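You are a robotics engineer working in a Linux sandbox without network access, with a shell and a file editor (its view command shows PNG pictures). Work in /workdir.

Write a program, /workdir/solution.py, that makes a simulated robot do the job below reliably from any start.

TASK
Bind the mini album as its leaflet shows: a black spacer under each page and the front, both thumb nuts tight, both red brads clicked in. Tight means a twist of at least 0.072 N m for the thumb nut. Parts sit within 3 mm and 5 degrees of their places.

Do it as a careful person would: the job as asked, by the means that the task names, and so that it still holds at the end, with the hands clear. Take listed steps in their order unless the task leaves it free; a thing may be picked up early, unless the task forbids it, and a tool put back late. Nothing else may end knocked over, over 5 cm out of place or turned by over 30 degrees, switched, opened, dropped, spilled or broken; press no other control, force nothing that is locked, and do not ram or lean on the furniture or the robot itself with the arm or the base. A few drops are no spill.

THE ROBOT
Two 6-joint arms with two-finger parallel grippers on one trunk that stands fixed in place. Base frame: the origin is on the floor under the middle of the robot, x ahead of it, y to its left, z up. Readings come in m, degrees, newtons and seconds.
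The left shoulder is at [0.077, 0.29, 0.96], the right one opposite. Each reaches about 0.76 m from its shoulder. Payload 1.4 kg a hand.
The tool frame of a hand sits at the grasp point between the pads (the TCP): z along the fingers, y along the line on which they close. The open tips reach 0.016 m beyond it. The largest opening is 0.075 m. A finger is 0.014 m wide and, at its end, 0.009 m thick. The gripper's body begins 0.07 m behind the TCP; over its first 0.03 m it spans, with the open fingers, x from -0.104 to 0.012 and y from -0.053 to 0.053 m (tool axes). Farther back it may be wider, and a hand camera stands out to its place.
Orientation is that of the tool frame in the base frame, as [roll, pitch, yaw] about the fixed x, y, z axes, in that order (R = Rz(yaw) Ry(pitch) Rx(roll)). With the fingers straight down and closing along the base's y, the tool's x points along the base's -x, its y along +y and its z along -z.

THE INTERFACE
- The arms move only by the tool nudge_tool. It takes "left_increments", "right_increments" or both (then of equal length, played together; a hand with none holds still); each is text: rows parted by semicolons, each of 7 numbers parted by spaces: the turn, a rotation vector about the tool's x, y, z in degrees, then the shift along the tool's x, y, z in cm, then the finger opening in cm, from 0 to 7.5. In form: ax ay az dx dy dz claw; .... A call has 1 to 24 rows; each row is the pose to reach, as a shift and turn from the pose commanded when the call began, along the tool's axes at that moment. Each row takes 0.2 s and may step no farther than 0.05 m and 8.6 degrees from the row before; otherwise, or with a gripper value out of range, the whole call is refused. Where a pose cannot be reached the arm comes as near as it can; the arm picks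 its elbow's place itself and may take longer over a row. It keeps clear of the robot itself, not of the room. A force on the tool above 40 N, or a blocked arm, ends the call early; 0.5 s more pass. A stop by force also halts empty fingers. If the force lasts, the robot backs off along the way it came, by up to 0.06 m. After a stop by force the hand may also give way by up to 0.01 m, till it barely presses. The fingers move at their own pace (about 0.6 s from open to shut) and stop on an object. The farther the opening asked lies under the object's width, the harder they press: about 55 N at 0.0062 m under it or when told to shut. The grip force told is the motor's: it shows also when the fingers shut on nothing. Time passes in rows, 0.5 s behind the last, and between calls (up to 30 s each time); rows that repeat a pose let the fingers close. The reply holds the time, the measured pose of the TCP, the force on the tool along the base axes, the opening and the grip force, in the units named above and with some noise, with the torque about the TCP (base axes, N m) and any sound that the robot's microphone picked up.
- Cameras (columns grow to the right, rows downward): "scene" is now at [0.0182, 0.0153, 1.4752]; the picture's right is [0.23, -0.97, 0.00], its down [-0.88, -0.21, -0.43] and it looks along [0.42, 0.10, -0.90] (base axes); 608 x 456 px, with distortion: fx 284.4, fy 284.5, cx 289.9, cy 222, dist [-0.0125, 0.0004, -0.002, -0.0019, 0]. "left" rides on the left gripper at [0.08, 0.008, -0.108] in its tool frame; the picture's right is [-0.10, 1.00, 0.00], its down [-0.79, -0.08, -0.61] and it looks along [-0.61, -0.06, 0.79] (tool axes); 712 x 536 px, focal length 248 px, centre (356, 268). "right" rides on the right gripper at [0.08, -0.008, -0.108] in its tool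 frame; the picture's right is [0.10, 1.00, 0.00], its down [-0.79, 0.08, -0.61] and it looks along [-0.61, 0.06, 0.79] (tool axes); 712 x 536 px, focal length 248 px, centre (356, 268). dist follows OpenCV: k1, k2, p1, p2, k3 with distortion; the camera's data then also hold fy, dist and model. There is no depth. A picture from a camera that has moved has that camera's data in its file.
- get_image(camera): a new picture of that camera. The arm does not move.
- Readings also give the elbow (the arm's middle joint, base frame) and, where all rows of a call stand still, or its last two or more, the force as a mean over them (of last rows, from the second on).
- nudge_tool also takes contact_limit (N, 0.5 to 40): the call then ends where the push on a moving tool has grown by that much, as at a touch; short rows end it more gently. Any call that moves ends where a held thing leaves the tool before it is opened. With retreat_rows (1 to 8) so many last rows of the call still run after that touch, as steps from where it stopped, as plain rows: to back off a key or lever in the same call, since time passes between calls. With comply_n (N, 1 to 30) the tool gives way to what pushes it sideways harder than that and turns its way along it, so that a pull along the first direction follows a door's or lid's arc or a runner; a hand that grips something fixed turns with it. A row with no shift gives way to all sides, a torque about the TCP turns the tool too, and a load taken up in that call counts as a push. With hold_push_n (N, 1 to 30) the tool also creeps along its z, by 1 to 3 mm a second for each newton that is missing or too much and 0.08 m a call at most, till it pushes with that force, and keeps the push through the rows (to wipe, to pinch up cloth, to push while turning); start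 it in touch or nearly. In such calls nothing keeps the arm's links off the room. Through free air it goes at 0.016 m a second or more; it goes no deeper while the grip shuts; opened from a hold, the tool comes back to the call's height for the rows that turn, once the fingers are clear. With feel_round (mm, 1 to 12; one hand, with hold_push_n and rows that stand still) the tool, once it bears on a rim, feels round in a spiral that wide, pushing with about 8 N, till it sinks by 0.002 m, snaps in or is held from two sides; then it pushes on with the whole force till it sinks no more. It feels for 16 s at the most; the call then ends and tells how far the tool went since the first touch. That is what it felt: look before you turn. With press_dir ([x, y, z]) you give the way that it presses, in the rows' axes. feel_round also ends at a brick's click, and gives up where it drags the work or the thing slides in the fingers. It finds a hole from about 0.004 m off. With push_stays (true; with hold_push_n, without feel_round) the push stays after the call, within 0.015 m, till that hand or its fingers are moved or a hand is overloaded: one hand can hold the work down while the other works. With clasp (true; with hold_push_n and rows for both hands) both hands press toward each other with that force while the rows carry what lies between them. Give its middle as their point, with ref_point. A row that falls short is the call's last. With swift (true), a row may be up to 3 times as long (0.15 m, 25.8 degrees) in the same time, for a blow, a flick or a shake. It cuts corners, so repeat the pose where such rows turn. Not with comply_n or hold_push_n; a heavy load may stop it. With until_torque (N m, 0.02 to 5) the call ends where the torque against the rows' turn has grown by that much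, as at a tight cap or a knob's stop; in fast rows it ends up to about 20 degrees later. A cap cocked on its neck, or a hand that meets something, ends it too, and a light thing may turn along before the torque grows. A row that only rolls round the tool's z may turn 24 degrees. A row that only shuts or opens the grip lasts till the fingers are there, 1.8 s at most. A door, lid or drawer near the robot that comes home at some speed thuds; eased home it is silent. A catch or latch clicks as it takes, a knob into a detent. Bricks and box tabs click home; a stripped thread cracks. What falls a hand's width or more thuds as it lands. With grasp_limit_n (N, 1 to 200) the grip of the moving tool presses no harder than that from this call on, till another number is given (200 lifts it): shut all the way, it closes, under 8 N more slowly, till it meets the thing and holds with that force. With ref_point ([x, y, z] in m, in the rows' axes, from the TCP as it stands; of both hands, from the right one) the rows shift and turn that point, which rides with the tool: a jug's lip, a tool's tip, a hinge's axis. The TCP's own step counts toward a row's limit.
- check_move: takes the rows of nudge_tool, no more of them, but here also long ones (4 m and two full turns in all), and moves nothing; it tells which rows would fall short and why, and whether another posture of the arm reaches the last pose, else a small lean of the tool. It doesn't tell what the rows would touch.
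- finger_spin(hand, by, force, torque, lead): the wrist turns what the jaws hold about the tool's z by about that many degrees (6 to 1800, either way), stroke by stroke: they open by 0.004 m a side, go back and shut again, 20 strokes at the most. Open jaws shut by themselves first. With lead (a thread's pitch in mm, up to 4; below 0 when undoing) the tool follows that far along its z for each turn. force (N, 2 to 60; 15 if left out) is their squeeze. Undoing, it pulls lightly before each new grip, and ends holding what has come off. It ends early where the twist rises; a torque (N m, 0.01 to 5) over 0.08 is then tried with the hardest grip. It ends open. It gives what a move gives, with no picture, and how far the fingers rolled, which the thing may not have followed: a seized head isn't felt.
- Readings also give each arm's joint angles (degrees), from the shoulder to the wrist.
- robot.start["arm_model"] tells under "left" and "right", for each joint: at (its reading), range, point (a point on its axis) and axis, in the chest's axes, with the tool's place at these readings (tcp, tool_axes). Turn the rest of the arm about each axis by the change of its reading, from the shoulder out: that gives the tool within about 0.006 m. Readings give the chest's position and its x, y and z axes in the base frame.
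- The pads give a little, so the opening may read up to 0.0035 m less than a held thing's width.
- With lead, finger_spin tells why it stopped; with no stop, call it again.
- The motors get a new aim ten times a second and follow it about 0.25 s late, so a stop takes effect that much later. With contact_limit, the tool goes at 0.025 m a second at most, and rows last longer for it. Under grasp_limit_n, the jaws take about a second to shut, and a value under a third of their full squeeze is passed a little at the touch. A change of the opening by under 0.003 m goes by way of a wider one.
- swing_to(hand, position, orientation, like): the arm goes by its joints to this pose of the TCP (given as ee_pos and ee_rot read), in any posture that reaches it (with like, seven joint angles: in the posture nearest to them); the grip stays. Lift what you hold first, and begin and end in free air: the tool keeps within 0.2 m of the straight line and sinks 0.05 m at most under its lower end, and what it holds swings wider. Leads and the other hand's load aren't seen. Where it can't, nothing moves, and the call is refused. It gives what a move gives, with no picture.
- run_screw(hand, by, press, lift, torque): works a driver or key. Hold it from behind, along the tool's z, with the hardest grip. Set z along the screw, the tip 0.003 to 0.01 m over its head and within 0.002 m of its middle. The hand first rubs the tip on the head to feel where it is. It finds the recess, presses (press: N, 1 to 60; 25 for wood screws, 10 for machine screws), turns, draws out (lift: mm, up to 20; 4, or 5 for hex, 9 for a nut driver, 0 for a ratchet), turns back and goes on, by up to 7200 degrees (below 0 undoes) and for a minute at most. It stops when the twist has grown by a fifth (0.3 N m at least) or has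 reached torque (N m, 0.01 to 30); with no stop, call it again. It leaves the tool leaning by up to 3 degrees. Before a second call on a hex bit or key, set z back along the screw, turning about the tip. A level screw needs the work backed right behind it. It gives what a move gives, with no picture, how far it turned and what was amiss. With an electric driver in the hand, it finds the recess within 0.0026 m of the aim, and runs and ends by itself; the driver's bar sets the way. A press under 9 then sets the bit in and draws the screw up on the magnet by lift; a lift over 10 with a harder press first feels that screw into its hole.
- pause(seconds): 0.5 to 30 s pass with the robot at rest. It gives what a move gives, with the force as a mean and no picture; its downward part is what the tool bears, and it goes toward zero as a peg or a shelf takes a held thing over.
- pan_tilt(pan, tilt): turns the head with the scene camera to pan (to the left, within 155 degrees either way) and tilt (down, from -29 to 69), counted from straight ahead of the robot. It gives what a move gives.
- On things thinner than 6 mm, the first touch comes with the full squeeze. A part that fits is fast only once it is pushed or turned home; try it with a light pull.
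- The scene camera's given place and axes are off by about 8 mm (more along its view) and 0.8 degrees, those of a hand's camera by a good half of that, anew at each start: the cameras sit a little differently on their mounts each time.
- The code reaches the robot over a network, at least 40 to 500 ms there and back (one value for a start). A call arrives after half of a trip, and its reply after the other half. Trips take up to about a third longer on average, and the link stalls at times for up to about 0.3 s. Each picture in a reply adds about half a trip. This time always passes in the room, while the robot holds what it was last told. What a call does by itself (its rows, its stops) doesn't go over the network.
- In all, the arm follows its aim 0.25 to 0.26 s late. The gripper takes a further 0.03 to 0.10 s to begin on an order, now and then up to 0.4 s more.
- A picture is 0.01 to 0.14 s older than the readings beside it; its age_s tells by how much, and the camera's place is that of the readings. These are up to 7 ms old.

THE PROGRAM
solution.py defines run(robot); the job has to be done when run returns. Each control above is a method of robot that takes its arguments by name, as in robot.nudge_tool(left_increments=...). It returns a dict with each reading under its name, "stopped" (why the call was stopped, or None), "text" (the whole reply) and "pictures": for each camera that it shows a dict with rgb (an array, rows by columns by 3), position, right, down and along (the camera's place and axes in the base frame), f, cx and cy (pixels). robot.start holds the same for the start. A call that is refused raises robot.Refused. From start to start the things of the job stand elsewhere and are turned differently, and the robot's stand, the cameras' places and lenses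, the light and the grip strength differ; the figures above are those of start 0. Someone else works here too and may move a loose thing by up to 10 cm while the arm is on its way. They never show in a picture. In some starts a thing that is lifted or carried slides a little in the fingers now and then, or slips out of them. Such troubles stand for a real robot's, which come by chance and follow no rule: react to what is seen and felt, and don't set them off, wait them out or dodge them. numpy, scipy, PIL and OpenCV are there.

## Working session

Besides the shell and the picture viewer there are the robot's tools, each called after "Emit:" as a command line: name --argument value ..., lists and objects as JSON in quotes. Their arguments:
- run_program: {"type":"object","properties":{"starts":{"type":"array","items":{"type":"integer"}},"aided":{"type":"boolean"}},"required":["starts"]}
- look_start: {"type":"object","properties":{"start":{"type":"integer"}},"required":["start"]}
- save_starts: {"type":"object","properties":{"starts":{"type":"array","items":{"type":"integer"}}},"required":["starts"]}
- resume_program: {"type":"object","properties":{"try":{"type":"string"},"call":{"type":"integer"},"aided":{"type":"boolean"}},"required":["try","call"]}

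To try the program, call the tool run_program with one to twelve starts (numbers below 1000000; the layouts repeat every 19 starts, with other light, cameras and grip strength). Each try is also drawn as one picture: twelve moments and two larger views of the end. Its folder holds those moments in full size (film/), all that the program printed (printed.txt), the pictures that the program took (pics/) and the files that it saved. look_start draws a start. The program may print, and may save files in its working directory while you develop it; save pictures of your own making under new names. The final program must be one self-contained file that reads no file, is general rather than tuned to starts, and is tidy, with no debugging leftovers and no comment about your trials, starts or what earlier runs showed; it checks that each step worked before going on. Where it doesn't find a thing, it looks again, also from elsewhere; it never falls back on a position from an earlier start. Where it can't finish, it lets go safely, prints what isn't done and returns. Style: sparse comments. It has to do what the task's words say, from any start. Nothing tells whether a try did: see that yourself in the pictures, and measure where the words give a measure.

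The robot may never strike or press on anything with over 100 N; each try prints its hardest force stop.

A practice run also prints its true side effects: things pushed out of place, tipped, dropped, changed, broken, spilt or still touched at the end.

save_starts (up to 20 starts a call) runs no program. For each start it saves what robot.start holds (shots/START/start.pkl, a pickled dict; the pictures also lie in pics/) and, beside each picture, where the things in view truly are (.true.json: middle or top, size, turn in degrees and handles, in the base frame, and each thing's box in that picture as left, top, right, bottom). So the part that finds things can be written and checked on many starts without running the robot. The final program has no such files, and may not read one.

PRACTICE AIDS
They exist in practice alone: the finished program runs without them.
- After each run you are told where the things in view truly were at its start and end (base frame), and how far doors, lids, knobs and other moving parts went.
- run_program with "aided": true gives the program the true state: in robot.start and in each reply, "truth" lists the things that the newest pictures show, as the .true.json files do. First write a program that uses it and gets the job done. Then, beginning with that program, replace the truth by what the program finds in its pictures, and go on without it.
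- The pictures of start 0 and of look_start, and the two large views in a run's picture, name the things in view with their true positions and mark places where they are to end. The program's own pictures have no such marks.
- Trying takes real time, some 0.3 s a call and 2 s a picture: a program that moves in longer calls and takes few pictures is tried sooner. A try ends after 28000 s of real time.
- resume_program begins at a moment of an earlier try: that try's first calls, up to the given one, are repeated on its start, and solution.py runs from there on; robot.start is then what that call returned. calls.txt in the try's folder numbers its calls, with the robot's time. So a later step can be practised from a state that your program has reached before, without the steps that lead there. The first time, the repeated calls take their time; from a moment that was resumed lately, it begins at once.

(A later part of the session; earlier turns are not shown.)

```bash
cd /workdir; cat src/d_task.py
```

```text
# ---------------------------------------------------------------- the job

PAGES = ('blue', 'red', 'cream', 'green')       # the leaflet's order, from the back up
HALF_TURN = level((0, 0, 0), np.pi)
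BITE = 4.5 * MM                                 # how far the fingertips reach below a sheet's top face
SHOULDER = 8.7 * MM                             # where a post widens, from its tip
GOOD = .72                                      # share of an outline that has to be found
THREAD = 6 * 360 * DEG                          # how far a nut turns from where it takes hold
TIGHT = .17                                     # N m read at the wrist, of which up to .09 is friction
REACH = 103 * DEG                               # how far the wrist rolls either way on a nut


def lowest(hand):
    return apply(hand, np.array(box(-6, 6, 0, 0, TIP, TIP)) * MM)[:, 2].min()


def grip_pose(ahead, heading, tilt, height):
    """The hand in a thing's frame, its fingertips so far ahead of the middle and reaching down to a height."""
    hand = hand_pose((0, 0, 0), heading, tilt)
    tips = apply(hand, (0, 0, TIP * MM))
    return moved(hand, (ahead * np.cos(heading) - tips[0], ahead * np.sin(heading) - tips[1], height - lowest(hand)))


class Part:
    def __init__(self, name, shapes, width, height):
        self.name, self.shapes, self.width = name, shapes, width * MM
        self.height = height * MM               # of its frame over the table, as it is laid out
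        self.opening = min(self.width + 18 * MM, OPEN)
        self.T = None
        self.barred, self.refuted = [], []


class Sheet(Part):
    """A flat part that goes on the posts."""

    def __init__(self, name, shapes, width, thickness):
        super().__init__(name, shapes, width, 13 + thickness)
        self.thickness = thickness * MM
        self.strip = name == 'spacer'
        self.holes = np.array([(s * HOLE_X, 0 if self.strip else HOLE_Y, -thickness) for s in (-1, 1)]) * MM

    def grips(self, _):
        """Ways to hold it clear of the rails it lies on, each with its cost."""
        for heading in (0, np.pi):
            for tilt in (15, 20, 25, 30, 35) if self.strip else (-15, -10, 0, 10, 15, 20, 25, 30):
                for offset in (0,) if self.strip else (0, -12, 12, -48, 48):
                    cost = abs(tilt - 10) * .4 + abs(offset) * .4 + 8 * (offset > 20)
                    yield cost, grip_pose(offset * MM, heading, tilt * DEG, -BITE)


class Knob(Part):
    """A nut or a brad; its frame is in the middle of the face that it stands on."""

    def __init__(self, name, shapes, width, height, place, clear):
        super().__init__(name, shapes, width, height)
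        self.place, self.clear = np.array(place) * MM, clear * MM
        self.doubt, self.upright, self.arm, self.turned = None, False, None, 0.0

    def put(self, T, across, up):
        self.T, self.doubt = level(T[:3, 3], 0), np.diag([across, across, up]) ** 2

    def grips(self, bearing):
        for tilt in (0,) if self.upright else (0, 15, 20, 25, 30, 35, 40, 44, 47, 50, 52):
            for aside in (REACH / DEG - 4,) if self.upright else (0, -20, 20):
                ahead = 3 * MM if tilt else 0
                yield tilt * .5 + abs(aside) * .1, grip_pose(ahead, bearing + aside * DEG, tilt * DEG, self.clear)


class Job:
    def __init__(self, robot):
        self.robot = robot
        self.arms = [Arm(robot, 'right'), Arm(robot, 'left')]
        self.album = self.table = self.block = None
        self.height = 0.0
        self.todo, self.done, self.vacant = [], [], []
        for name in PAGES + ('front',):
            shapes, thickness = (front_model(), COVER) if name == 'front' else (page_model(name), CARD)
            self.todo += [Sheet('spacer', spacer_model(), 16, STRIP), Sheet(name, shapes, 2 * HALF_WIDTH, thickness)]
        self.todo += [Knob('nut', nut_model(), 18, 0, (s * HOLE_X, HOLE_Y), 3) for s in (-1, 1)]
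        self.todo += [Knob('brad', brad_model(), 14.4, BLOCK, (s * BRAD_X, BRAD_Y), 1.5) for s in (-1, 1)]

    def left(self, name):
        return [part for part in self.todo if part.name == name]

    def seat(self, part):
        """A part's place on the album as it now stands."""
        if isinstance(part, Knob):
            return pose((*part.place, self.height))
        return pose((0, HOLE_Y * MM - part.holes[0, 1], self.height + part.thickness))

    def album_model(self):
        sheets = [part for part in self.done if isinstance(part, Sheet)]
        knobs = [part for part in self.done if isinstance(part, Knob)]
        model = back_model()
        for sheet in sheets:
            model += placed(sheet.shapes if sheet in sheets[-2:] else sheet.shapes[:1], sheet.seat, 1 if sheet.name == 'front' else .5)
        capped = sum(part.name == 'nut' and part.arm is not None for part in self.done + self.todo)
        model += posts(self.height / MM)[capped:]
        return model + [s for knob in knobs for s in placed(knob.shapes, knob.seat, .5)]

    # ------------------------------------------------------------ getting about

    def travel(self, arm, target):
        safe = self.album[2, 3] + (68 + 12 * (self.height > 28 * MM)) * MM
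        if apart(arm.tool(), target) > 30 * MM or norm(turn_of(inv(arm.tool()) @ target)) > 15 * DEG:
            arm.rise(safe)
            high = above(target, max(safe - target[2, 3], 0))
            arm.go(target if arm.solve(high) is None else high, 12 * MM)
        if arm.miss(target) > 4 * MM:
            arm.go(target)

    def hover(self, arm, spot, heading, tilt):
        """Takes up a viewpoint, or the nearest one that the arm reaches."""
        inward = np.r_[arm.points[0, :2] - spot[:2], 0]
        poses = (hand_pose(spot + share * inward, heading, tilt) for share in np.arange(0, .4, .03))
        target = next((T for T in poses if arm.ease(T) > 3), None)
        if target is not None:
            self.travel(arm, target)
        return arm.look(self.table)

    def park(self, arm):
        if not arm.parked:
            if self.album is not None:
                arm.rise(self.album[2, 3] + 110 * MM)
            aside = arm.chest @ hand_pose((.25, .37 if arm.side == 'left' else -.37, .04), 0)
            arm.go(arm.actual(arm.solve(aside, model=arm.nominal)), 20 * MM)
            arm.parked = True

    def use(self, arm):
        for other in self.arms:
            if other is not arm:
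                self.park(other)
        arm.parked = False

    def plan(self, part, start, goals):
        """The cheapest way to carry a part from start to one of the goals: cost, arm, grip and goal."""
        def ease(T):
            return min(arm.ease(above(T @ grip, h), part.opening) for h in (0, 55 * MM))

        best = None
        options = [(cost + 6 * arm.parked, arm, grip) for arm in self.arms for cost, grip in part.grips(arm.bearing(start))]
        for cost, arm, grip in sorted(options, key=lambda option: option[0]):
            if best and cost + 4 > best[0]:
                break
            first = ease(start)
            if first < 3 or any(arm is other and np.allclose(start @ grip, T, atol=.03) for other, T in part.barred):
                continue
            for goal in goals:
                room = min(first, ease(goal))
                if room > 3 and (best is None or cost + 200 / room < best[0]):
                    best = cost + 200 / room, arm, grip, goal
        return best

    # ------------------------------------------------------------ finding things

    def overview(self):
        for arm in self.arms:
            self.park(arm)
        picture = self.robot.get_image(camera='scene')['pictures']['scene']
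        view = View(picture, camera_of(picture))
        view.hide([shape(box(0, PLATE_EDGE / MM, -400, 400, PLATE_TOP / MM, PLATE_TOP / MM), 'black')], self.arms[0].chest, 3)
        for arm in self.arms:
            view.hide([shape(box(-110, 110, -70, 70, -250, 20), 'black')], arm.tool())
        return view

    def find_album(self):
        middle = self.arms[0].chest[:3, 3] + (.42, 0, -.2)
        for pan in (None, 0, -25, 25):
            if pan is not None:
                self.robot.pan_tilt(pan=pan, tilt=62)
            view = self.overview().balance(middle, .25)
            starts = [search(view, back_model(), middle + (0, 0, z), .22, ALL_ROUND[::2], step=3 * MM)[0][1] for z in (-.04, 0, .04)]
            found = best_of(fit(view, back_model(), T @ flip, spread(15, 30, .3, 5), (5, 4, 3, 3, 2, 1.5))
                            for T in starts for flip in (np.eye(4), HALF_TURN))
            if found.score > .5:
                self.album = level(found.T[:3, 3], yaw_of(found.T))
                self.table = self.album[2, 3] - HOLDER_DEPTH * MM
                view.balance(self.album[:3, 3], .25)
                for name in ('front',) + PAGES + ('spacer', 'brad', 'nut'):
                    self.survey(view, name, self.album[:2, 3], .45, .05)
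                return
        raise Trouble('the album is not in view')

    def survey(self, view, name, middle, radius, least):
        """Looks for the missing parts of a name in a view."""
        missing = [part for part in self.left(name) if part.T is None]
        if not missing:
            return
        view.hide(self.album_model(), self.album)
        for part in self.todo:
            if part.T is not None and not part.name == name == 'brad':
                view.hide(part.shapes[:1], part.T)
        shapes, count = (block_model(len(self.left(name))), 1) if name == 'brad' else (missing[0].shapes, len(missing))
        places = spot(view, shapes, np.r_[middle, self.table + missing[0].height], radius, count + 3)
        places = [(merit * .4 ** sum(apart(T, R) < 35 * MM for R in missing[0].refuted), T) for merit, T in places]
        places = sorted(places, key=lambda place: -place[0])[:count]
        places = [T for merit, T in places if merit > max(least, .55 * places[0][0])]
        if name == 'brad' and places:
            self.set_block(places[0], 8 * MM)
        for part, T in zip(missing * (name != 'brad'), sorted(places, key=lambda T: -T[0, 3])):
            if isinstance(part, Knob):
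                part.put(T, 10 * MM, 3 * MM)
            else:
                part.T = level(T[:3, 3], yaw_of(T))

    def set_block(self, T, doubt):
        """Places the brads' block, and with it the brads: the nearer one first."""
        self.block = level(T[:3, 3], yaw_of(T))
        brads = self.left('brad')
        places = [self.block @ pose((x * MM, 0, 0)) for x in (-BLOCK_X, BLOCK_X)[:len(brads)]]
        for brad, place in zip(brads, sorted(places, key=lambda T: norm(T[:2, 3] - self.arms[0].points[0, :2]))):
            brad.put(place, doubt, doubt / 2)

    def scan(self, part, middle, radius):
        """Looks for a missing part round a place, with the camera of the nearer hand."""
        arm = min(self.arms, key=lambda arm: norm(middle - arm.points[0, :2]))
        self.use(arm)
        arm.claw = OPEN
        bearing = arm.bearing(level((*middle, 0), 0))
        place = np.r_[middle - .09 * np.array([np.cos(bearing), np.sin(bearing)]), self.table + .16]
        self.survey(self.hover(arm, place, bearing, 25 * DEG), part.name, middle, radius, .15)

    def find(self, part):
        """Looks for a missing part where it was, on its way to the album, and then all over the table."""
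        album = self.album[:2, 3]
        for middle in np.linspace(part.refuted[-1][:2, 3], album, 3) if part.refuted else ():
            if part.T is None:
                self.scan(part, middle, .14)
        if part.T is None and len(part.refuted) < 4:
            self.survey(self.overview().balance(self.album[:3, 3], .25), part.name, album, .42, .05)
        for shift in ((.2, -.1), (0, -.2), (.1, .1), (-.1, .15), (-.05, .28), (-.13, -.1)):
            if part.T is None:
                self.scan(part, album + shift, .16)

    def lose(self, part):
        part.refuted.append(part.T)
        part.T = None

    # ------------------------------------------------------------ measuring

    def calibrate(self, arm):
        """Views of the album from several sides tell the arm's errors."""
        def match(view, flip, shift):
            found = measure(view, self.album_model(), moved(self.album @ flip, shift), 50 * MM)
            for lift in (18, -18, 36, -36):
                if found.score < GOOD + .1:
                    guess = moved(self.album @ flip, shift + (0, 0, lift * MM))
                    found = best_of([found, measure(view, self.album_model(), guess, 50 * MM)])
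            return settle(view, self.album_model(), found)

        self.use(arm)
        arm.claw = OPEN
        bearing = arm.bearing(self.album)
        views = []
        for ahead, aside, height, turn, tilt in ((0, 0, 120, 0, 0), (-20, 40, 90, 75, 15), (60, 0, 95, 0, 25),
                                                 (-20, -40, 90, -75, 15), (-40, 0, 85, 0, 0)):
            place = apply(level(self.album[:3, 3], bearing), np.array([ahead, aside, height]) * MM)
            views.append(self.hover(arm, place, bearing + turn * DEG, tilt * DEG))
        flips = (np.eye(4),) if any(a.calibrated for a in self.arms) else (np.eye(4), HALF_TURN)
        first = best_of(match(views[0], flip, np.zeros(3)) for flip in flips)
        shift = (first.T - self.album)[:3, 3] * (first.score > GOOD)
        if first.score > GOOD + .15:
            flips = [flip for flip in flips if abs(wrap(yaw_of(first.T) - yaw_of(self.album @ flip))) < 90 * DEG]
        trials = [[match(view, flip, shift) for view in views] for flip in flips]
        side = int(np.argmax([sum(f.score for f in fits) for fits in trials]))
        good = [(view, found) for view, found in zip(views, trials[side]) if found.score > GOOD]
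        if len(good) < 3 or not arm.seat_camera(views):
            return
        self.album = self.album @ flips[side]
        for view, found in good:
            arm.forget(0)
            arm.learn(view, found, self.album)
        arm.calibrated, arm.grey = True, np.median([view.grey for view in views], axis=0)

    def sight_album(self, arm, view):
        model = self.album_model()
        found = settle(view, model, measure(view, model, self.album))
        if found.score < GOOD and found.seen > 250:
            found = best_of([found, settle(view, model, measure(view, model, self.album, 15 * MM, 4))])
        good = found.score > GOOD - .1 and (found.seen > 250 or norm((found.T - self.album)[:3, 3]) < 4 * MM)
        if good:
            arm.learn(view, found, self.album)
        return good

    def recognise(self, view, shapes, guess, tries):
        """The true pose of a long part near the guess, sought within growing radii, turns and other heights."""
        for radius, turn, lift in tries:
            flips = (np.eye(4), HALF_TURN) if radius else (np.eye(4),)
            found = best_of(measure(view, shapes, above(guess @ flip, lift * MM), radius * MM, turn) for flip in flips)
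            if found.score > GOOD and found.seen > 80 and agreement(view, shapes, found.T) > .6:
                return settle(view, shapes, found).T
        return None

    def sight(self, arm, sheet, tries):
        view = arm.look(self.table)
        if self.height and apart(sheet.T, self.album) > 70 * MM:
            view.hide(self.album_model(), self.album)
        found = self.recognise(view, sheet.shapes, sheet.T, tries)
        if found is not None:
            flipped = sheet.strip and abs(wrap(yaw_of(found) - yaw_of(sheet.T))) > 90 * DEG
            sheet.T = found @ HALF_TURN if flipped else found
        return found is not None

    def sight_held(self, arm, part):
        """Measures how the part sits in the fingers, and gives the view with the part masked."""
        view = arm.look(self.table)
        if abs(arm.width - part.width) > 5 * MM:
            raise Trouble('the %s is not in the fingers' % part.name)
        guess = arm.tool() @ arm.held
        if isinstance(part, Knob):
            sunk, _ = lock_on(view, part.shapes, guess, upward(-7 * MM, 3 * MM))
            found = fit(view, part.shapes, sunk, spread(.1, 1, .3, .1), (3, 2, 1.5))
            slip = found.T[2, 3] - guess[2, 3]
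            if abs(slip) > MM:
                arm.held = inv(arm.tool()) @ above(guess, slip)
        else:
            found = measure(view, part.shapes, guess)
            for x, angle in ((0, 6), (0, -6), (6, 0), (-6, 0), (0, 14), (0, -14), (12, 0), (-12, 0)):
                if found.score < GOOD + .05:
                    found = best_of([found, measure(view, part.shapes, guess @ pose((x * MM, 0, 0), (0, angle * DEG, 0)))])
            if found.score < GOOD - .1:
                raise Trouble('the %s is not seen in the fingers' % part.name)
            arm.held = inv(arm.tool()) @ found.T
        view.hide(part.shapes, found.T)
        return view

    def check(self, arm, part):
        return self.sight_album(arm, self.sight_held(arm, part))

    # ------------------------------------------------------------ handling

    def reach(self, arm, target, across, below, over):
        def there():
            off = (arm.tool() - target)[:3, 3]
            return norm(off[:2]) < across and -below < off[2] < over

        arm.go(target, tries=8, until=there)
        arm.relax()

    def seize(self, arm, part):
        before = arm.tool()
        arm.grip(0, 50)
        if abs(arm.width - part.width) > 4 * MM or abs((arm.tool() - before)[2, 3]) > 1.5 * MM:
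            arm.grip(part.opening)
            return False
        arm.held = inv(arm.tool()) @ part.T
        arm.held[1, 3] = 0
        arm.taken = arm.link(), arm.tool()
        return True

    def lift(self, arm):
        arm.go(above(arm.tool(), 12 * MM), tries=1, pace=8 * MM)

    def let_go(self, arm, part):
        if part.name != 'nut' or part.arm is None:
            arm.relax()
        arm.grip(part.width + 9 * MM)
        arm.held = None
        arm.go(above(arm.tool(), 25 * MM), tries=1, pace=12 * MM)

    def lay_down(self, arm, part, goal):
        self.travel(arm, above(goal @ inv(arm.held), 12 * MM))
        self.sight_held(arm, part)
        self.reach(arm, goal @ inv(arm.held), 2 * MM, 2 * MM, MM)
        self.let_go(arm, part)
        part.T = goal

    def feel(self, arm, contact, attempt, swing, force, ease_off=True):
        """One try at feeling a thing in; each attempt sways in another way."""
        sway = self.album[:3, :2].T[::1 if attempt % 2 else -1] * swing * (1, .7, 1.25)[attempt % 3]
        arm.feel(contact, sway, force, attempt * np.array([2.4, 3.9]), ease_off)

    # ------------------------------------------------------------ the sheets

    def take(self, arm, sheet, grip):
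        """Picks a sheet up; False if it does not lie as it was thought to."""
        self.use(arm)
        arm.claw = sheet.opening
        self.travel(arm, above(sheet.T @ grip, 45 * MM))
        before = sheet.T
        if not self.sight(arm, sheet, ((22, 12, 0), (22, 12, -14), (130, 90, 0), (130, 90, -14))):
            self.lose(sheet)
            return False
        if apart(before, sheet.T) > 30 * MM or abs(wrap(yaw_of(before) - yaw_of(sheet.T))) > 15 * DEG:
            return False
        arm.go(above(sheet.T @ grip, 14 * MM), 2 * MM, tries=2)
        before = sheet.T
        if not self.sight(arm, sheet, ((0, 0, 0), (12, 8, 0))) or apart(before, sheet.T) > 8 * MM:
            return False
        if sheet.T[2, 3] < self.table + 8 * MM:
            self.reach(arm, above(sheet.T @ grip, BITE), 2.5 * MM, 2 * MM, 2 * MM)
            arm.press(above(sheet.T @ grip, BITE - sheet.thickness), 1.5)
        else:
            self.reach(arm, sheet.T @ grip, 2.5 * MM, 2 * MM, .8 * MM)
        return self.seize(arm, sheet)

    def hole_offsets(self, arm, sheet):
        """From the posts' tips to the underside of the holes."""
        holes = apply(inv(self.album) @ arm.tool() @ arm.held, sheet.holes)
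        return holes[np.argsort(holes[:, 0])] - np.array([(s * HOLE_X, HOLE_Y, POST) for s in (-1, 1)]) * MM

    def thread(self, arm, sheet, goal):
        """Lowers a sheet over the posts' tips, past their shoulders and down to the stack."""
        def hand(depth, aside=0.0):
            return moved(goal, self.album[:3, :3] @ (0, aside, POST * MM - self.height - depth)) @ inv(arm.held)

        if apart(sheet.T, goal) > 4 * MM:
            self.travel(arm, hand(-14 * MM, (-12 if sheet.strip else -22) * MM))
            self.check(arm, sheet)
            arm.go(hand(-4 * MM), tries=1, pace=15 * MM)
        self.check(arm, sheet)
        floor = self.album[2, 3] + self.height + (PANEL * MM if sheet.strip else 0) + 1.2 * MM
        trim = np.zeros(3)
        for attempt in range(30):
            off = self.hole_offsets(arm, sheet)
            depth, astray = -off[:, 2].mean(), norm(off[:, :2], axis=1).max() > 4.5 * MM
            bottom = min(POST * MM - self.height, lowest(hand(0)) - floor)
            if astray and off[:, 2].min() < MM:
                arm.go(above(arm.tool(), 5 * MM - off[:, 2].min()), tries=1, pace=8 * MM)
            elif depth < .8 * MM:
                trim -= .4 * self.album[:3, :2] @ off[:, :2].mean(0) * (attempt > 0 and depth > -3 * MM)
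                self.feel(arm, moved(hand(-MM), np.clip(trim, -2 * MM, 2 * MM)), attempt, 2.5 * MM, 2.2)
            elif depth < min(SHOULDER + 1.6 * MM, bottom):
                self.feel(arm, hand(np.clip(depth, 4.5 * MM, SHOULDER)), attempt, 2.5 * MM, 2.2)
            elif depth < bottom - 2.5 * MM:
                arm.press(hand(bottom), .3 * (attempt > 6), 10)
            else:
                return self.let_go(arm, sheet)
            self.check(arm, sheet)
        raise Trouble('the %s does not go down the posts' % sheet.name)

    def seated(self, arm, sheet, goal):
        """Sees whether a sheet that was let go lies in its place."""
        view = arm.look(self.table)
        found = fit(view, sheet.shapes, goal, spread(1, 3, 2, .5), (8, 6, 4, 3, 2, 1.5))
        for lift, angle in ((6, 0), (4, 5), (4, -5), (14, 0), (POST - SHOULDER / MM - self.height / MM, 0)):
            if found.score < GOOD + .1:
                guess = above(goal, lift * MM) @ pose(turn=(0, angle * DEG, 0))
                other = fit(view, sheet.shapes, guess, spread(1, 5, 3, .5), (8, 6, 4, 3, 2, 1.5))
                found = other if other.score > found.score + .08 else found
        relative = inv(view.camera) @ found.T
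        view.hide(sheet.shapes, found.T)
        self.sight_album(arm, view)
        sheet.T = view.camera @ relative
        gap = apply(inv(goal) @ sheet.T, sheet.holes)[:, 2].max() + sheet.thickness
        return found.score < GOOD or gap < (2 if sheet.name == 'front' else 4.5) * MM

    def bind(self, sheet):
        seat = self.album @ self.seat(sheet)
        goals = [seat, seat @ HALF_TURN] if sheet.strip else [seat]
        hanging = apart(sheet.T, seat) < 4 * MM
        if hanging:
            goals = [min(goals, key=lambda T: abs(wrap(yaw_of(T) - yaw_of(sheet.T))))]
        way = self.plan(sheet, sheet.T, goals)
        direct = way is not None
        if not direct or way[0] > 50:
            stops = [T @ flip for T in self.vacant if .05 < apart(T, sheet.T) < .15 for flip in (np.eye(4), HALF_TURN)]
            onward = [self.plan(sheet, T, goals) for T in stops]
            detour = self.plan(sheet, sheet.T, [T for T, then in zip(stops, onward) if then and then[0] < 50])
            if detour:
                way, direct = detour, False
        if way is None:
            self.lose(sheet)
            raise Trouble('the %s lies out of reach' % sheet.name)
        _, arm, grip, goal = way
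        try:
            if not self.take(arm, sheet, grip):
                return False
        except Trouble:
            sheet.barred.append((arm, sheet.T @ grip))
            raise
        if not hanging:
            self.lift(arm)
        if not direct:
            self.lay_down(arm, sheet, goal)
            return False
        if not sheet.strip and not hanging:
            self.vacant.append(sheet.T)
        self.thread(arm, sheet, goal)
        return self.seated(arm, sheet, goal)
```

```bash
cd /workdir; cat src/e_knobs.py; cat src/z_debug.py
```

```text
    # ------------------------------------------------------------ nuts and brads

    def look_past(self, arm, knob):
        """A view that shows a knob on the album, with the arm's errors checked against the album."""
        view = arm.look(self.table)
        hidden = view.hidden.copy()
        view.hide(knob.shapes, knob.T, 5)
        self.sight_album(arm, view)
        view.hidden = hidden
        return view

    def sight_knob(self, arm, knob, radius=0.0):
        """Refines a knob's place by one more view; a view tells its direction well and its distance poorly."""
        on_album = apart(knob.T, self.album) < 60 * MM
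        view = self.look_past(arm, knob) if on_album else arm.look(self.table)
        if not on_album:
            view.hide(self.album_model(), self.album)
        if knob.name == 'brad' and radius and not on_album:
            tries = ((25, 12, 0), (25, 12, -10), (25, 12, 10), (120, 90, 0))
            block = self.recognise(view, block_model(len(self.left('brad'))), self.block, tries)
            if block is None:
                return False
            self.set_block(block, 2 * MM)
        elif radius:
            knob.T, _ = lock_on(view, knob.shapes, knob.T, sideways(radius))
        if on_album:
            guess, share = lock_on(view, knob.shapes, knob.T, sideways(6 * MM))
            found = fit(view, knob.shapes, guess, spread(2, .1, .3, .1), (3, 3, 2, 1.5))
        else:
            found, share = gauge(view, knob.shapes, knob.T)
        if found.score < .5 or share < .35:
            return False
        ray = found.T[:3, 3] + (0, 0, 6 * MM) - view.camera[:3, 3]
        noise = np.outer(ray, ray) * (.018 if found.score > .8 else .04) ** 2 + np.eye(3) * (.3 * MM) ** 2
        doubt = knob.doubt + np.diag([1, 1, 0] if on_album else [.4, .4, .4]) ** 2 * MM ** 2
        gain = doubt @ inv(doubt + noise)
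        knob.T, knob.doubt = moved(knob.T, gain @ (found.T - knob.T)[:3, 3]), doubt - gain @ doubt
        return True

    def take_knob(self, arm, knob, grip):
        self.use(arm)
        arm.claw = knob.opening
        knob.put(knob.T, 10 * MM, (.1 if knob.upright else 5) * MM)
        for height, radius in ((45, 28), (18, 0), (7, 0))[knob.upright:]:
            self.travel(arm, above(knob.T @ grip, height * MM))
            before = knob.T
            if not self.sight_knob(arm, knob, radius * MM):
                self.lose(knob)
                return False
            if apart(before, knob.T) > 30 * MM or arm.ease(knob.T @ grip, knob.opening) < 0:
                return False
        self.reach(arm, knob.T @ grip, 1.2 * MM, MM, MM)
        self.sight_knob(arm, knob)
        if arm.miss(knob.T @ grip) > 1.6 * MM:
            self.reach(arm, knob.T @ grip, 1.2 * MM, MM, MM)
        return self.seize(arm, knob)

    def tow(self, arm, brad, other):
        """Draws the block nearer by the brad in the fingers, if the other one stands too far out."""
        bearing = arm.bearing(other.T)
        inward = -np.array([np.cos(bearing), np.sin(bearing), 0])
        hand = other.T @ grip_pose(3 * MM, bearing, 47 * DEG, other.clear)
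        for shift in np.arange(0, 45, 5) * MM:
            if min(arm.ease(moved(hand, shift * inward + (0, 0, h)), other.opening) for h in (0, 55 * MM)) > 3:
                break
        if shift > 10 * MM:
            before = arm.tool()
            arm.play([before] * 4 + between(before, moved(before, shift * inward), 16), np.r_[1, 2, np.full(18, 3)])
            arm.relax()
            way = (arm.tool() - before)[:3, 3] * (1, 1, 0)
            self.block, brad.T, other.T = (moved(T, way) for T in (self.block, brad.T, other.T))

    def fetch(self, knob, place):
        """Picks a knob up so that it can be set on a place; gives the arm and the knob's pose there."""
        way = self.plan(knob, knob.T, [level(place[:3, 3], turn * DEG) for turn in (0, 30, -30)])
        if way is None:
            way = self.plan(knob, moved(knob.T, (-20 * MM, 0, 0)), [level(place[:3, 3], 0)])
        if way is None:
            self.lose(knob)
            raise Trouble('the %s lies out of reach' % knob.name)
        _, arm, grip, goal = way
        try:
            if not self.take_knob(arm, knob, grip):
                return None
        except Trouble:
            if arm.held is None:
                self.lose(knob)
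            raise
        if knob.name == 'brad' and len(self.left('brad')) > 1:
            other = self.left('brad')[1]
            self.tow(arm, knob, other)
            if apart(self.block @ pose((-BLOCK_X * MM, 0, 0)), other.T) > BLOCK_X * MM:
                self.block = self.block @ HALF_TURN
        self.lift(arm)
        return arm, goal

    def offset(self, arm, goal):
        return (arm.tool() @ arm.held - goal)[:3, 3]

    def check_knob(self, arm, knob):
        """As check; a knob that was taken up close by keeps the distance from the camera that the joints tell."""
        self.check(arm, knob)
        if knob.upright:
            link, then = arm.taken
            ray = (arm.held - arm.mount)[:3, 3] / norm((arm.held - arm.mount)[:3, 3])
            arm.held = moved(arm.held, -ray * (ray @ (inv(then) @ arm.actual(link))[:3, 3]))
            arm.taken = link, arm.actual(link)

    def enter(self, arm, knob, goal, rim, depth):
        """Feels a knob onto its post or into its hole, till it is so far below the height where it would catch."""
        self.travel(arm, above(goal, rim + 10 * MM) @ inv(arm.held))
        self.check_knob(arm, knob)
        arm.go(above(goal, rim + 4 * MM) @ inv(arm.held), tries=1)
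        self.check_knob(arm, knob)
        arm.clicked, sunk = False, 0.0
        ahead = (arm.tool() @ (-1, 0, 1, 0))[:3] * (1, 1, 0)
        for attempt, aside in enumerate((0, 0, 1.5, -1.5, 0, 2.5, -2.5, 0)):
            doubtful = sunk > .4 * depth
            contact = moved(above(goal, rim - max(sunk, 0)), aside * MM * ahead / norm(ahead) * (not doubtful))
            self.feel(arm, contact @ inv(arm.held), attempt, 2 * MM, 2.4, not doubtful)
            self.check_knob(arm, knob)
            off = self.offset(arm, goal)
            sunk = (rim - off[2]) * (norm(off[:2]) < 2.5 * MM)
            if arm.clicked or sunk > depth * (.45 if doubtful else 1):
                return
        raise Trouble('the %s does not find its way in' % knob.name)

    def start_nut(self, nut):
        """Sets a nut on its post with the fingers upright; gives the arm, which still holds it."""
        label = self.album @ pose((.4 * nut.place[0], -7 * MM, self.height))
        nut.upright = bool(apart(nut.T, label) < 25 * MM)
        got = self.fetch(nut, label)
        if not got:
            return None
        arm, goal = got
        if not nut.upright or arm.width > nut.width - .4 * MM:
            self.travel(arm, above(goal, 12 * MM) @ inv(arm.held))
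            self.check(arm, nut)
            arm.go(above(goal, 3 * MM) @ inv(arm.held), 1.5 * MM)
            self.check(arm, nut)
            arm.press(goal @ inv(arm.held), 1, 6)
            nut.put(level(np.r_[(arm.tool() @ arm.held)[:2, 3], label[2, 3]], 0), 2 * MM, .1 * MM)
            self.let_go(arm, nut)
            return None
        seat = self.album @ self.seat(nut)
        heading = yaw_of(inv(arm.held)) + np.pi
        goal = level(seat[:3, 3], arm.bearing(seat) + REACH - heading)
        self.enter(arm, nut, goal, self.album[2, 3] + POST * MM - seat[2, 3], 2.2 * MM)
        return arm

    def post(self, arm, seat, heading):
        """A nut's seat, turned to a heading that counts from the arm's bearing."""
        return level(seat[:3, 3], arm.bearing(seat) + heading)

    def heading(self, arm, seat):
        return wrap(yaw_of(arm.tool()) + np.pi - arm.bearing(seat))

    def turn(self, arm, nut, seat, angle, rows, trim):
        """Turns the nut in the fingers clockwise, bearing lightly on it; tells by how much the wrist stays behind."""
        begin = self.heading(arm, seat)
        grip = inv(self.post(arm, seat, begin)) @ arm.tool()
        angle = min(angle, begin + REACH)
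        speeds = np.r_[0, .4, .8, np.ones(rows - 5), .6, .2]
        path = [moved(self.post(arm, seat, begin - t * angle) @ grip, t * trim) for t in np.cumsum(speeds) / speeds.sum()]
        try:
            arm.play(path, 1.3, swift=True)
        finally:
            nut.turned += begin - self.heading(arm, seat)
        trim[:2] += .6 * (arm.tool() - path[-1])[:2, 3].clip(-3 * MM, 3 * MM)
        trim[:2] = trim[:2].clip(-4 * MM, 4 * MM)
        return self.heading(arm, seat) - begin + angle

    def tighten(self, arm, nut, seat):
        """A stroke in short steps with a firm grip; True as soon as the nut withstands the wrist."""
        arm.grip(0, 42)
        while self.heading(arm, seat) > 8 * DEG - REACH:
            behind = self.turn(arm, nut, seat, 18 * DEG, 7, np.zeros(3))
            if behind > .7 * DEG and arm.reply[arm.side + '_wrist_torque'][2] > TIGHT:
                return True
        return False

    def turn_back(self, arm, nut, seat, trim):
        """Rolls the open fingers back round the nut, and tells how high it stands."""
        begin = self.heading(arm, seat)
        speeds = np.r_[.3, np.ones(10), .5, .15]
        heights = np.r_[np.full(10, 8), 7, 6, 5.5] * MM
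        arm.play([moved(self.post(arm, seat, begin + t * (REACH - begin)) @ grip_pose(0, 0, 0, h), t * trim)
                  for t, h in zip(np.cumsum(speeds) / speeds.sum(), heights)], swift=True)
        height = self.nut_height(arm, nut, seat)
        target = self.post(arm, seat, REACH) @ grip_pose(0, 0, 0, 5.5 * MM)
        off = (arm.tool() - target)[:3, 3]
        trim -= .3 * off.clip(-3 * MM, 3 * MM)
        if norm(off[:2]) > 2 * MM or abs(off[2]) > 2.5 * MM:
            self.reach(arm, target, 2 * MM, 2.5 * MM, 2.5 * MM)
        return height

    def nut_height(self, arm, nut, seat):
        """How far a nut on its post stands over the front; None if it is not there."""
        view = self.look_past(arm, nut)
        guess, share = lock_on(view, nut.shapes, seat, upward(-2 * MM, 11 * MM))
        found = fit(view, nut.shapes, guess, spread(.15, 1, .3, .1), (3, 2, 1.5))
        if share < .6:
            return None
        nut.T = above(seat, found.T[2, 3] - seat[2, 3])
        return nut.T[2, 3] - seat[2, 3]

    def screw_on(self, nut):
        seat = self.album @ self.seat(nut)
        forth, back = np.zeros((2, 3))
        if nut.arm is None:
            arm = nut.arm = self.start_nut(nut)
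            if not arm:
                return False
            nut.T, nut.turned = above(seat, self.offset(arm, seat)[2]), 0.0
            arm.held = None
            self.turn(arm, nut, seat, 2 * REACH, 22, forth)
        else:
            arm = nut.arm
            self.use(arm)
            self.travel(arm, self.post(arm, seat, REACH) @ grip_pose(0, 0, 0, 25 * MM))
            self.nut_height(arm, nut, seat)
        for _ in range(18):
            arm.grip(nut.opening)
            if self.turn_back(arm, nut, seat, back) is None:
                nut.arm = None
                self.lose(nut)
                raise Trouble('the nut is not on its post')
            if nut.turned < THREAD - 2 * REACH - 30 * DEG:
                arm.grip(0, 14)
                self.turn(arm, nut, seat, 2 * REACH, 20, forth)
            elif self.tighten(arm, nut, seat):
                self.let_go(arm, nut)
                height = self.nut_height(arm, nut, seat)
                return nut.turned > THREAD - 90 * DEG or height is not None and height < 2.5 * MM
        raise Trouble('the nut does not get tight')

    def click_in(self, brad):
        seat = self.album @ self.seat(brad)
        got = self.fetch(brad, seat)
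        if not got:
            return False
        arm, goal = got
        self.enter(arm, brad, goal, PIN * MM, 1.5 * MM)
        brad.put(seat, .3 * MM, 2 * MM)
        for force in (3, 5, 8, 11):
            if not arm.clicked:
                arm.press(goal @ inv(arm.held), force)
        self.check(arm, brad)
        self.let_go(arm, brad)
        return arm.clicked

    # ------------------------------------------------------------ the whole

    def recover(self, part):
        """Puts back what is still in the fingers, and lifts the hands clear."""
        for arm in self.arms:
            if arm.held is not None and abs(arm.width - part.width) > 5 * MM:
                arm.held = None
                self.lose(part)
            elif arm.held is not None and apart(part.T, self.album @ self.seat(part)) < 4 * MM:
                self.let_go(arm, part)
            elif arm.held is not None:
                arm.rise(self.album[2, 3] + 68 * MM)
                self.lay_down(arm, part, part.T)
            elif not arm.parked:
                arm.grip(part.opening)
            if not arm.parked:
                arm.rise(self.album[2, 3] + 80 * MM)

    def fit_part(self, part):
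        step = dict(nut=self.screw_on, brad=self.click_in).get(part.name, self.bind)
        for _ in range(10):
            try:
                if part.T is None:
                    self.find(part)
                if part.T is not None and step(part):
                    return
            except Trouble as trouble:
                print(trouble)
                try:
                    self.recover(part)
                except Trouble as trouble:
                    print(trouble)
        raise Trouble('the %s is not fitted' % part.name)

    def work(self):
        self.find_album()
        for arm in reversed(self.arms):
            for _ in range(3):
                try:
                    if not arm.calibrated:
                        self.calibrate(arm)
                except Trouble as trouble:
                    print(trouble)
            if not arm.calibrated:
                raise Trouble('the %s camera does not make out the album' % arm.side)
        while self.todo:
            part = self.todo[0]
            self.fit_part(part)
            part.seat = self.seat(part)
            self.height += part.thickness if isinstance(part, Sheet) else 0
            self.done.append(self.todo.pop(0))

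    def withdraw(self):
        """Opens the fingers and takes the hands away."""
        for arm in self.arms:
            for _ in range(3):
                try:
                    if arm.held is not None:
                        self.let_go(arm, self.todo[0])
                    self.park(arm)
                except Trouble as trouble:
                    print(trouble)


def run(robot):
    job = Job(robot)
    try:
        job.work()
    except Trouble as trouble:
        print(trouble)
    job.withdraw()
    print('Not done: ' + ', '.join(part.name for part in job.todo) if job.todo else 'The album is bound.')


# ---- dev only
import pickle, traceback, time as _time
np.set_printoptions(suppress=True, linewidth=200, precision=2)
_U = spread(1, 1, 1, 1)
_S = dict(n=0, job=None, depth=0, t=0)
_LOG = []
_F = open('trace.txt', 'w')


def _p(*a):
    print('%5.0f' % _S['t'], ' ' * _S['depth'], *a, flush=True, file=_F)


def _draw(view, items, sc=2, pad=25):
    im = cv2.resize(np.clip(view.rgb[..., ::-1] * 125, 0, 255).astype('u1'), None, fx=sc, fy=sc, interpolation=cv2.INTER_CUBIC); U = []
    for shapes, C, hidden in items:
        keep = view.hidden; view.hidden = hidden
        for s, p, n in outline(view, shapes, C):
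            if len(p) < 3: continue
            u = view.pixels(apply(C, p)); o, w = trace(view, s, u, n, 2); U.append(u)
            for a, b, c in zip(u, o, w): cv2.circle(im, tuple(np.round(((a + .5) * sc - .5) * 4).astype(int)), 3, (0, 255, 0) if c > .3 and abs(b) < 1 else (0, 0, 255), -1, cv2.LINE_AA, 2)
        view.hidden = keep
    return im


def _flush():
    v = _S.get('view')
    if v is not None and v.fits:
        items = [(s, C, h) for sc, s, C, h in v.fits.values()]
        im = _draw(v, items)
        cv2.imwrite('o%03d.jpg' % v.num, im if v.dist is not None else im[::-1, ::-1][230:, 200:-200], [1, 85])
    _S['view'] = None


_init0 = View.__init__
def _init(self, picture, camera):
    _init0(self, picture, camera); _flush(); _S['n'] += 1; self.num = _S['n']; self.fits = {}; _S['view'] = self
View.__init__ = _init
_fit0 = fit
def fit(view, shapes, start, sigma, reaches=(5, 4, 3, 2, 1.5)):
    f = _fit0(view, shapes, start, sigma, reaches)
    k = (shapes[0].colour, len(shapes))
    if reaches[-1] <= 1.5:
        if f.score >= view.fits.get(k, (0,))[0]: view.fits[k] = (f.score, shapes, inv(view.camera) @ f.T, view.hidden.copy())
        _LOG.append(('fit', view.num, k, view.camera, start, f))
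        if _S.get('quiet') != view.num or 1: _S.setdefault('fits', []).append((view.num, k[0], round(f.score, 2), f.seen, twist(inv(start) @ f.T) / _U))
    return f
_look0 = Arm.look
def _look(self, table):
    v = _look0(self, table)
    _LOG.append(('look', v.num, self.side, v.picture if _KEEP else None, v.camera, self.tool(), self.mount, self.width, self.q, self.lag, self.read, self.held, table, _S['t']))
    return v
Arm.look = _look
_KEEP = False


def _fits():
    F = _S.pop('fits', [])
    best = {}
    for f in F: best.setdefault(f[:2], []).append(f)
    for k, L in best.items():
        b = max(L, key=lambda f: f[2]); _p('  o%03d' % b[0], *b[1:], '(%d fits)' % len(L) if len(L) > 1 else '')


def _wrap(cls, name, after=None, before=None, nest=True):
    if not hasattr(cls, name): return
    f0 = getattr(cls, name)
    def f(self, *a, **k):
        if before: _fits(); _p(name, before(self, *a, **k))
        _S['depth'] += nest
        try: r = f0(self, *a, **k)
        except Trouble as e:
            _fits(); _p(name, 'TROUBLE', e); raise
        finally: _S['depth'] -= nest
        if after: _fits(); _p(name, '->', after(self, r, *a, **k))
        return r
    setattr(cls, name, f)


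def _xyz(T): return 'None' if T is None else '%s yaw %.1f lean %.1f' % (np.round(T[:3, 3] * 1000, 1), yaw_of(T) / DEG, lean_of(T) / DEG)
_sense0 = Arm.sense
def _sense(self, reply):
    _sense0(self, reply); _S['t'] = reply['t']
    _LOG.append(('sense', self.side, self.q, self.read, reply[self.side + '_wrist_force'], reply[self.side + '_wrist_torque'], self.width, reply['t']))
    txt = reply['text']
    for line in txt.split('\n'):
        if line.strip() and not line.startswith(('t:', 'left_', 'right_', 'chest', 'head pan', 'arm_model')) and 'stops so far' not in line and 'joints allow' not in line and _S['calls']: _p('TEXT', line[:600])
    if reply['stopped']: _p('STOPPED', reply['stopped'])
Arm.sense = _sense
_step0 = Arm.step
def _step(self, goal, pace, **k):
    q0, s0 = self.link(), self.slack
    r = _step0(self, goal, pace, **k)
    _LOG.append(('step', self.side, q0, goal, self.link(), s0))
    _S['steps'] = _S.get('steps', 0) + 1
    return r
Arm.step = _step
def _goafter(self, r, target, *a, **k):
    T = self.tool(); n = _S.pop('steps', 0)
    return '%s x%d off %s %s F %s w %.1f' % (np.round(target[:3, 3] * 1000), n, (T - target)[:3, 3] * 1000, turn_of(T @ inv(target)) / DEG, self.reply[self.side + '_wrist_force'], self.width * 1000)
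_wrap(Arm, 'go', _goafter, nest=False)
def _playafter(self, r, path, forces=0, **k):
    T = self.tool(); target = path[-1]; A = _S['job'].album[:3, :3].T
    _S['yaw'] = yaw_of(T)
    return '%s off %s %s F %s M %s w %.1f f %.1f %s' % (r, A @ (T - target)[:3, 3] * 1000, A @ turn_of(T @ inv(target)) / DEG, self.reply[self.side + '_wrist_force'], self.reply[self.side + '_wrist_torque'], self.width * 1000, np.max(forces), k.get('until_torque', ''))
_wrap(Arm, 'play', _playafter, nest=False)
_wrap(Arm, 'feel', None, lambda s, top, sway, *a: 'sway %s' % np.round(abs(sway @ _S['job'].album[:3, :2]).sum(0) * 1000, 1), nest=False)
_wrap(Job, 'nut_height', lambda s, r, arm, nut, seat: '%s hand %s head %.0f' % (r and round(r * 1000, 2), apply(inv(seat) @ arm.tool(), (0, 0, TIP * MM)) * 1000, s.heading(arm, seat) / DEG), nest=False)
_wrap(Job, 'turn', lambda s, r, arm, nut, seat, a, *b, **k: '%.2f a %.0f sum %.0f head %.1f g %s' % (r / DEG, a / DEG, nut.turned / DEG, s.heading(arm, seat) / DEG, arm.reply[arm.side + '_grip_force']), nest=False)
_wrap(Job, 'seated', lambda s, r, arm, sheet, goal: '%s %s' % (r, twist(inv(goal) @ sheet.T) / _U), nest=False)
_wrap(Job, 'find', lambda s, r, k: _xyz(k.T), lambda s, k: k.name)
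_wrap(Arm, 'grip', lambda s, r, *a, **k: 'w %.1f f %s' % (s.width * 1000, s.reply[s.side + '_grip_force']), nest=False)
_learn0 = Arm.learn
def _learn(self, view, found, known):
    rel = inv(view.camera) @ found.T; b = twist(inv(known) @ self.actual(view.link) @ self.mount @ rel) / _U
    _learn0(self, view, found, known); _fits()
    _p('learn', b, '->', twist(inv(known) @ view.camera @ rel) / _U)
Arm.learn = _learn
_wrap(Job, 'calibrate', lambda s, r, a: '%s J %s sag %s base %s tool %s' % (a.side, a.errors[:6] / DEG, a.errors[6:9] / DEG, a.errors[9:12] / MM, a.errors[12:18] / _U))
_wrap(Job, 'find_album', lambda s, r: _xyz(s.album) + '\n' + '\n'.join('      %s %s' % (h.name, _xyz(h.T)) for h in s.todo))
_wrap(Job, 'sight_knob', lambda s, r, arm, k, *a: '%s %s sd %s' % (r, _xyz(k.T), np.sqrt(np.diag(k.doubt)) * 1000), nest=False)
_wrap(Job, 'sight_fellow', lambda s, r, a, b, k: _xyz(k.T))
_wrap(Job, 'tow', lambda s, r, a, b, k: _xyz(k.T))
_wrap(Job, 'scout', lambda s, r, k: _xyz(k.T))
_wrap(Job, 'recover', lambda s, r, k: _xyz(k.T), lambda s, k: k.name)
_wrap(Job, 'plan', lambda s, r, sheet, *a: r and '%s cost %.0f %s grip %s tilt %.0f' % (sheet.name, r[0], r[1].side, np.round(r[2][:3, 3] * 1000), np.degrees(np.arcsin(r[2][2, 0])) * -1), nest=False)
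_wrap(Job, 'sight', lambda s, r, arm, sheet, *a: '%s %s' % (r, _xyz(sheet.T)), nest=False)
_wrap(Job, 'check', lambda s, r, arm, part: (s.hole_offsets(arm, part) / MM).ravel() if isinstance(part, Sheet) else twist(inv(s.album @ s.seat(part)) @ arm.tool() @ arm.held) / _U, nest=False)
_wrap(Job, 'check_knob', lambda s, r, arm, part: twist(inv(s.album @ s.seat(part)) @ arm.tool() @ arm.held) / _U, nest=False)
_wrap(Job, 'take', lambda s, r, *a: r)
_wrap(Job, 'gaps', lambda s, r, *a: r if r is None else r / MM, nest=False)
_wrap(Job, 'pat', None, lambda s, a, *r: r)
for _n in ('bind', 'screw_on', 'click_in'): _wrap(Job, _n, None, lambda s, part: '==== %s call %d' % (part.name, _S['calls']))
def _truth(things):
    A = inv(level((.377, -.026, .76), -45 * DEG)); out = []
    for t in things['things'] if isinstance(things, dict) else things:
        p = apply(A, t['centre']) * 1000
        if norm(p[:2]) < 70 and t['name'] in _S.get('watch', ('thumb nut', 'berry brad', 'album back', 'album front')):
            out.append('%s %s y%.0f t%.0f' % (t['name'].split()[1], np.round(p, 1), t['yaw'], t['tilt']))
    if out: _p('TRUE', ' | '.join(out))
_lock0 = lock_on
def lock_on(view, shapes, T, shifts):
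    r = _lock0(view, shapes, T, shifts); _p('  lock', (r[0] - T)[:3, 3] * 1000, round(r[1], 2)); return r
class _Cap(Exception): pass
class _Proxy:
    def __init__(s, r): s.r = r; s.start = r.start; s.Refused = r.Refused
    def __getattr__(s, n):
        def f(**k):
            _S['calls'] += 1
            if _S['t'] > _S.get('cap', 1e9): raise _Cap('cap')
            r = getattr(s.r, n)(**k)
            if n == 'get_image' and 'truth' in r: _truth(r['truth'])
            return r
        return f
_S['calls'] = 0
_run0 = run
_Job0 = Job.__init__
def _Job(self, robot):
    _Job0(self, robot); _S['job'] = self
    if '_patch' in globals(): _patch(self, robot.start)
Job.__init__ = _Job
def run(robot):
    try: _run0(_Proxy(robot))
    except _Cap: print('cap; left', len(_S['job'].todo))
    except Exception: _fits(); print(traceback.format_exc()[-400:]); _p(traceback.format_exc())
    _flush(); pickle.dump([tuple(tuple(x) if isinstance(x, Fit) else x for x in l) for l in _LOG], open('log.pkl', 'wb'))
```

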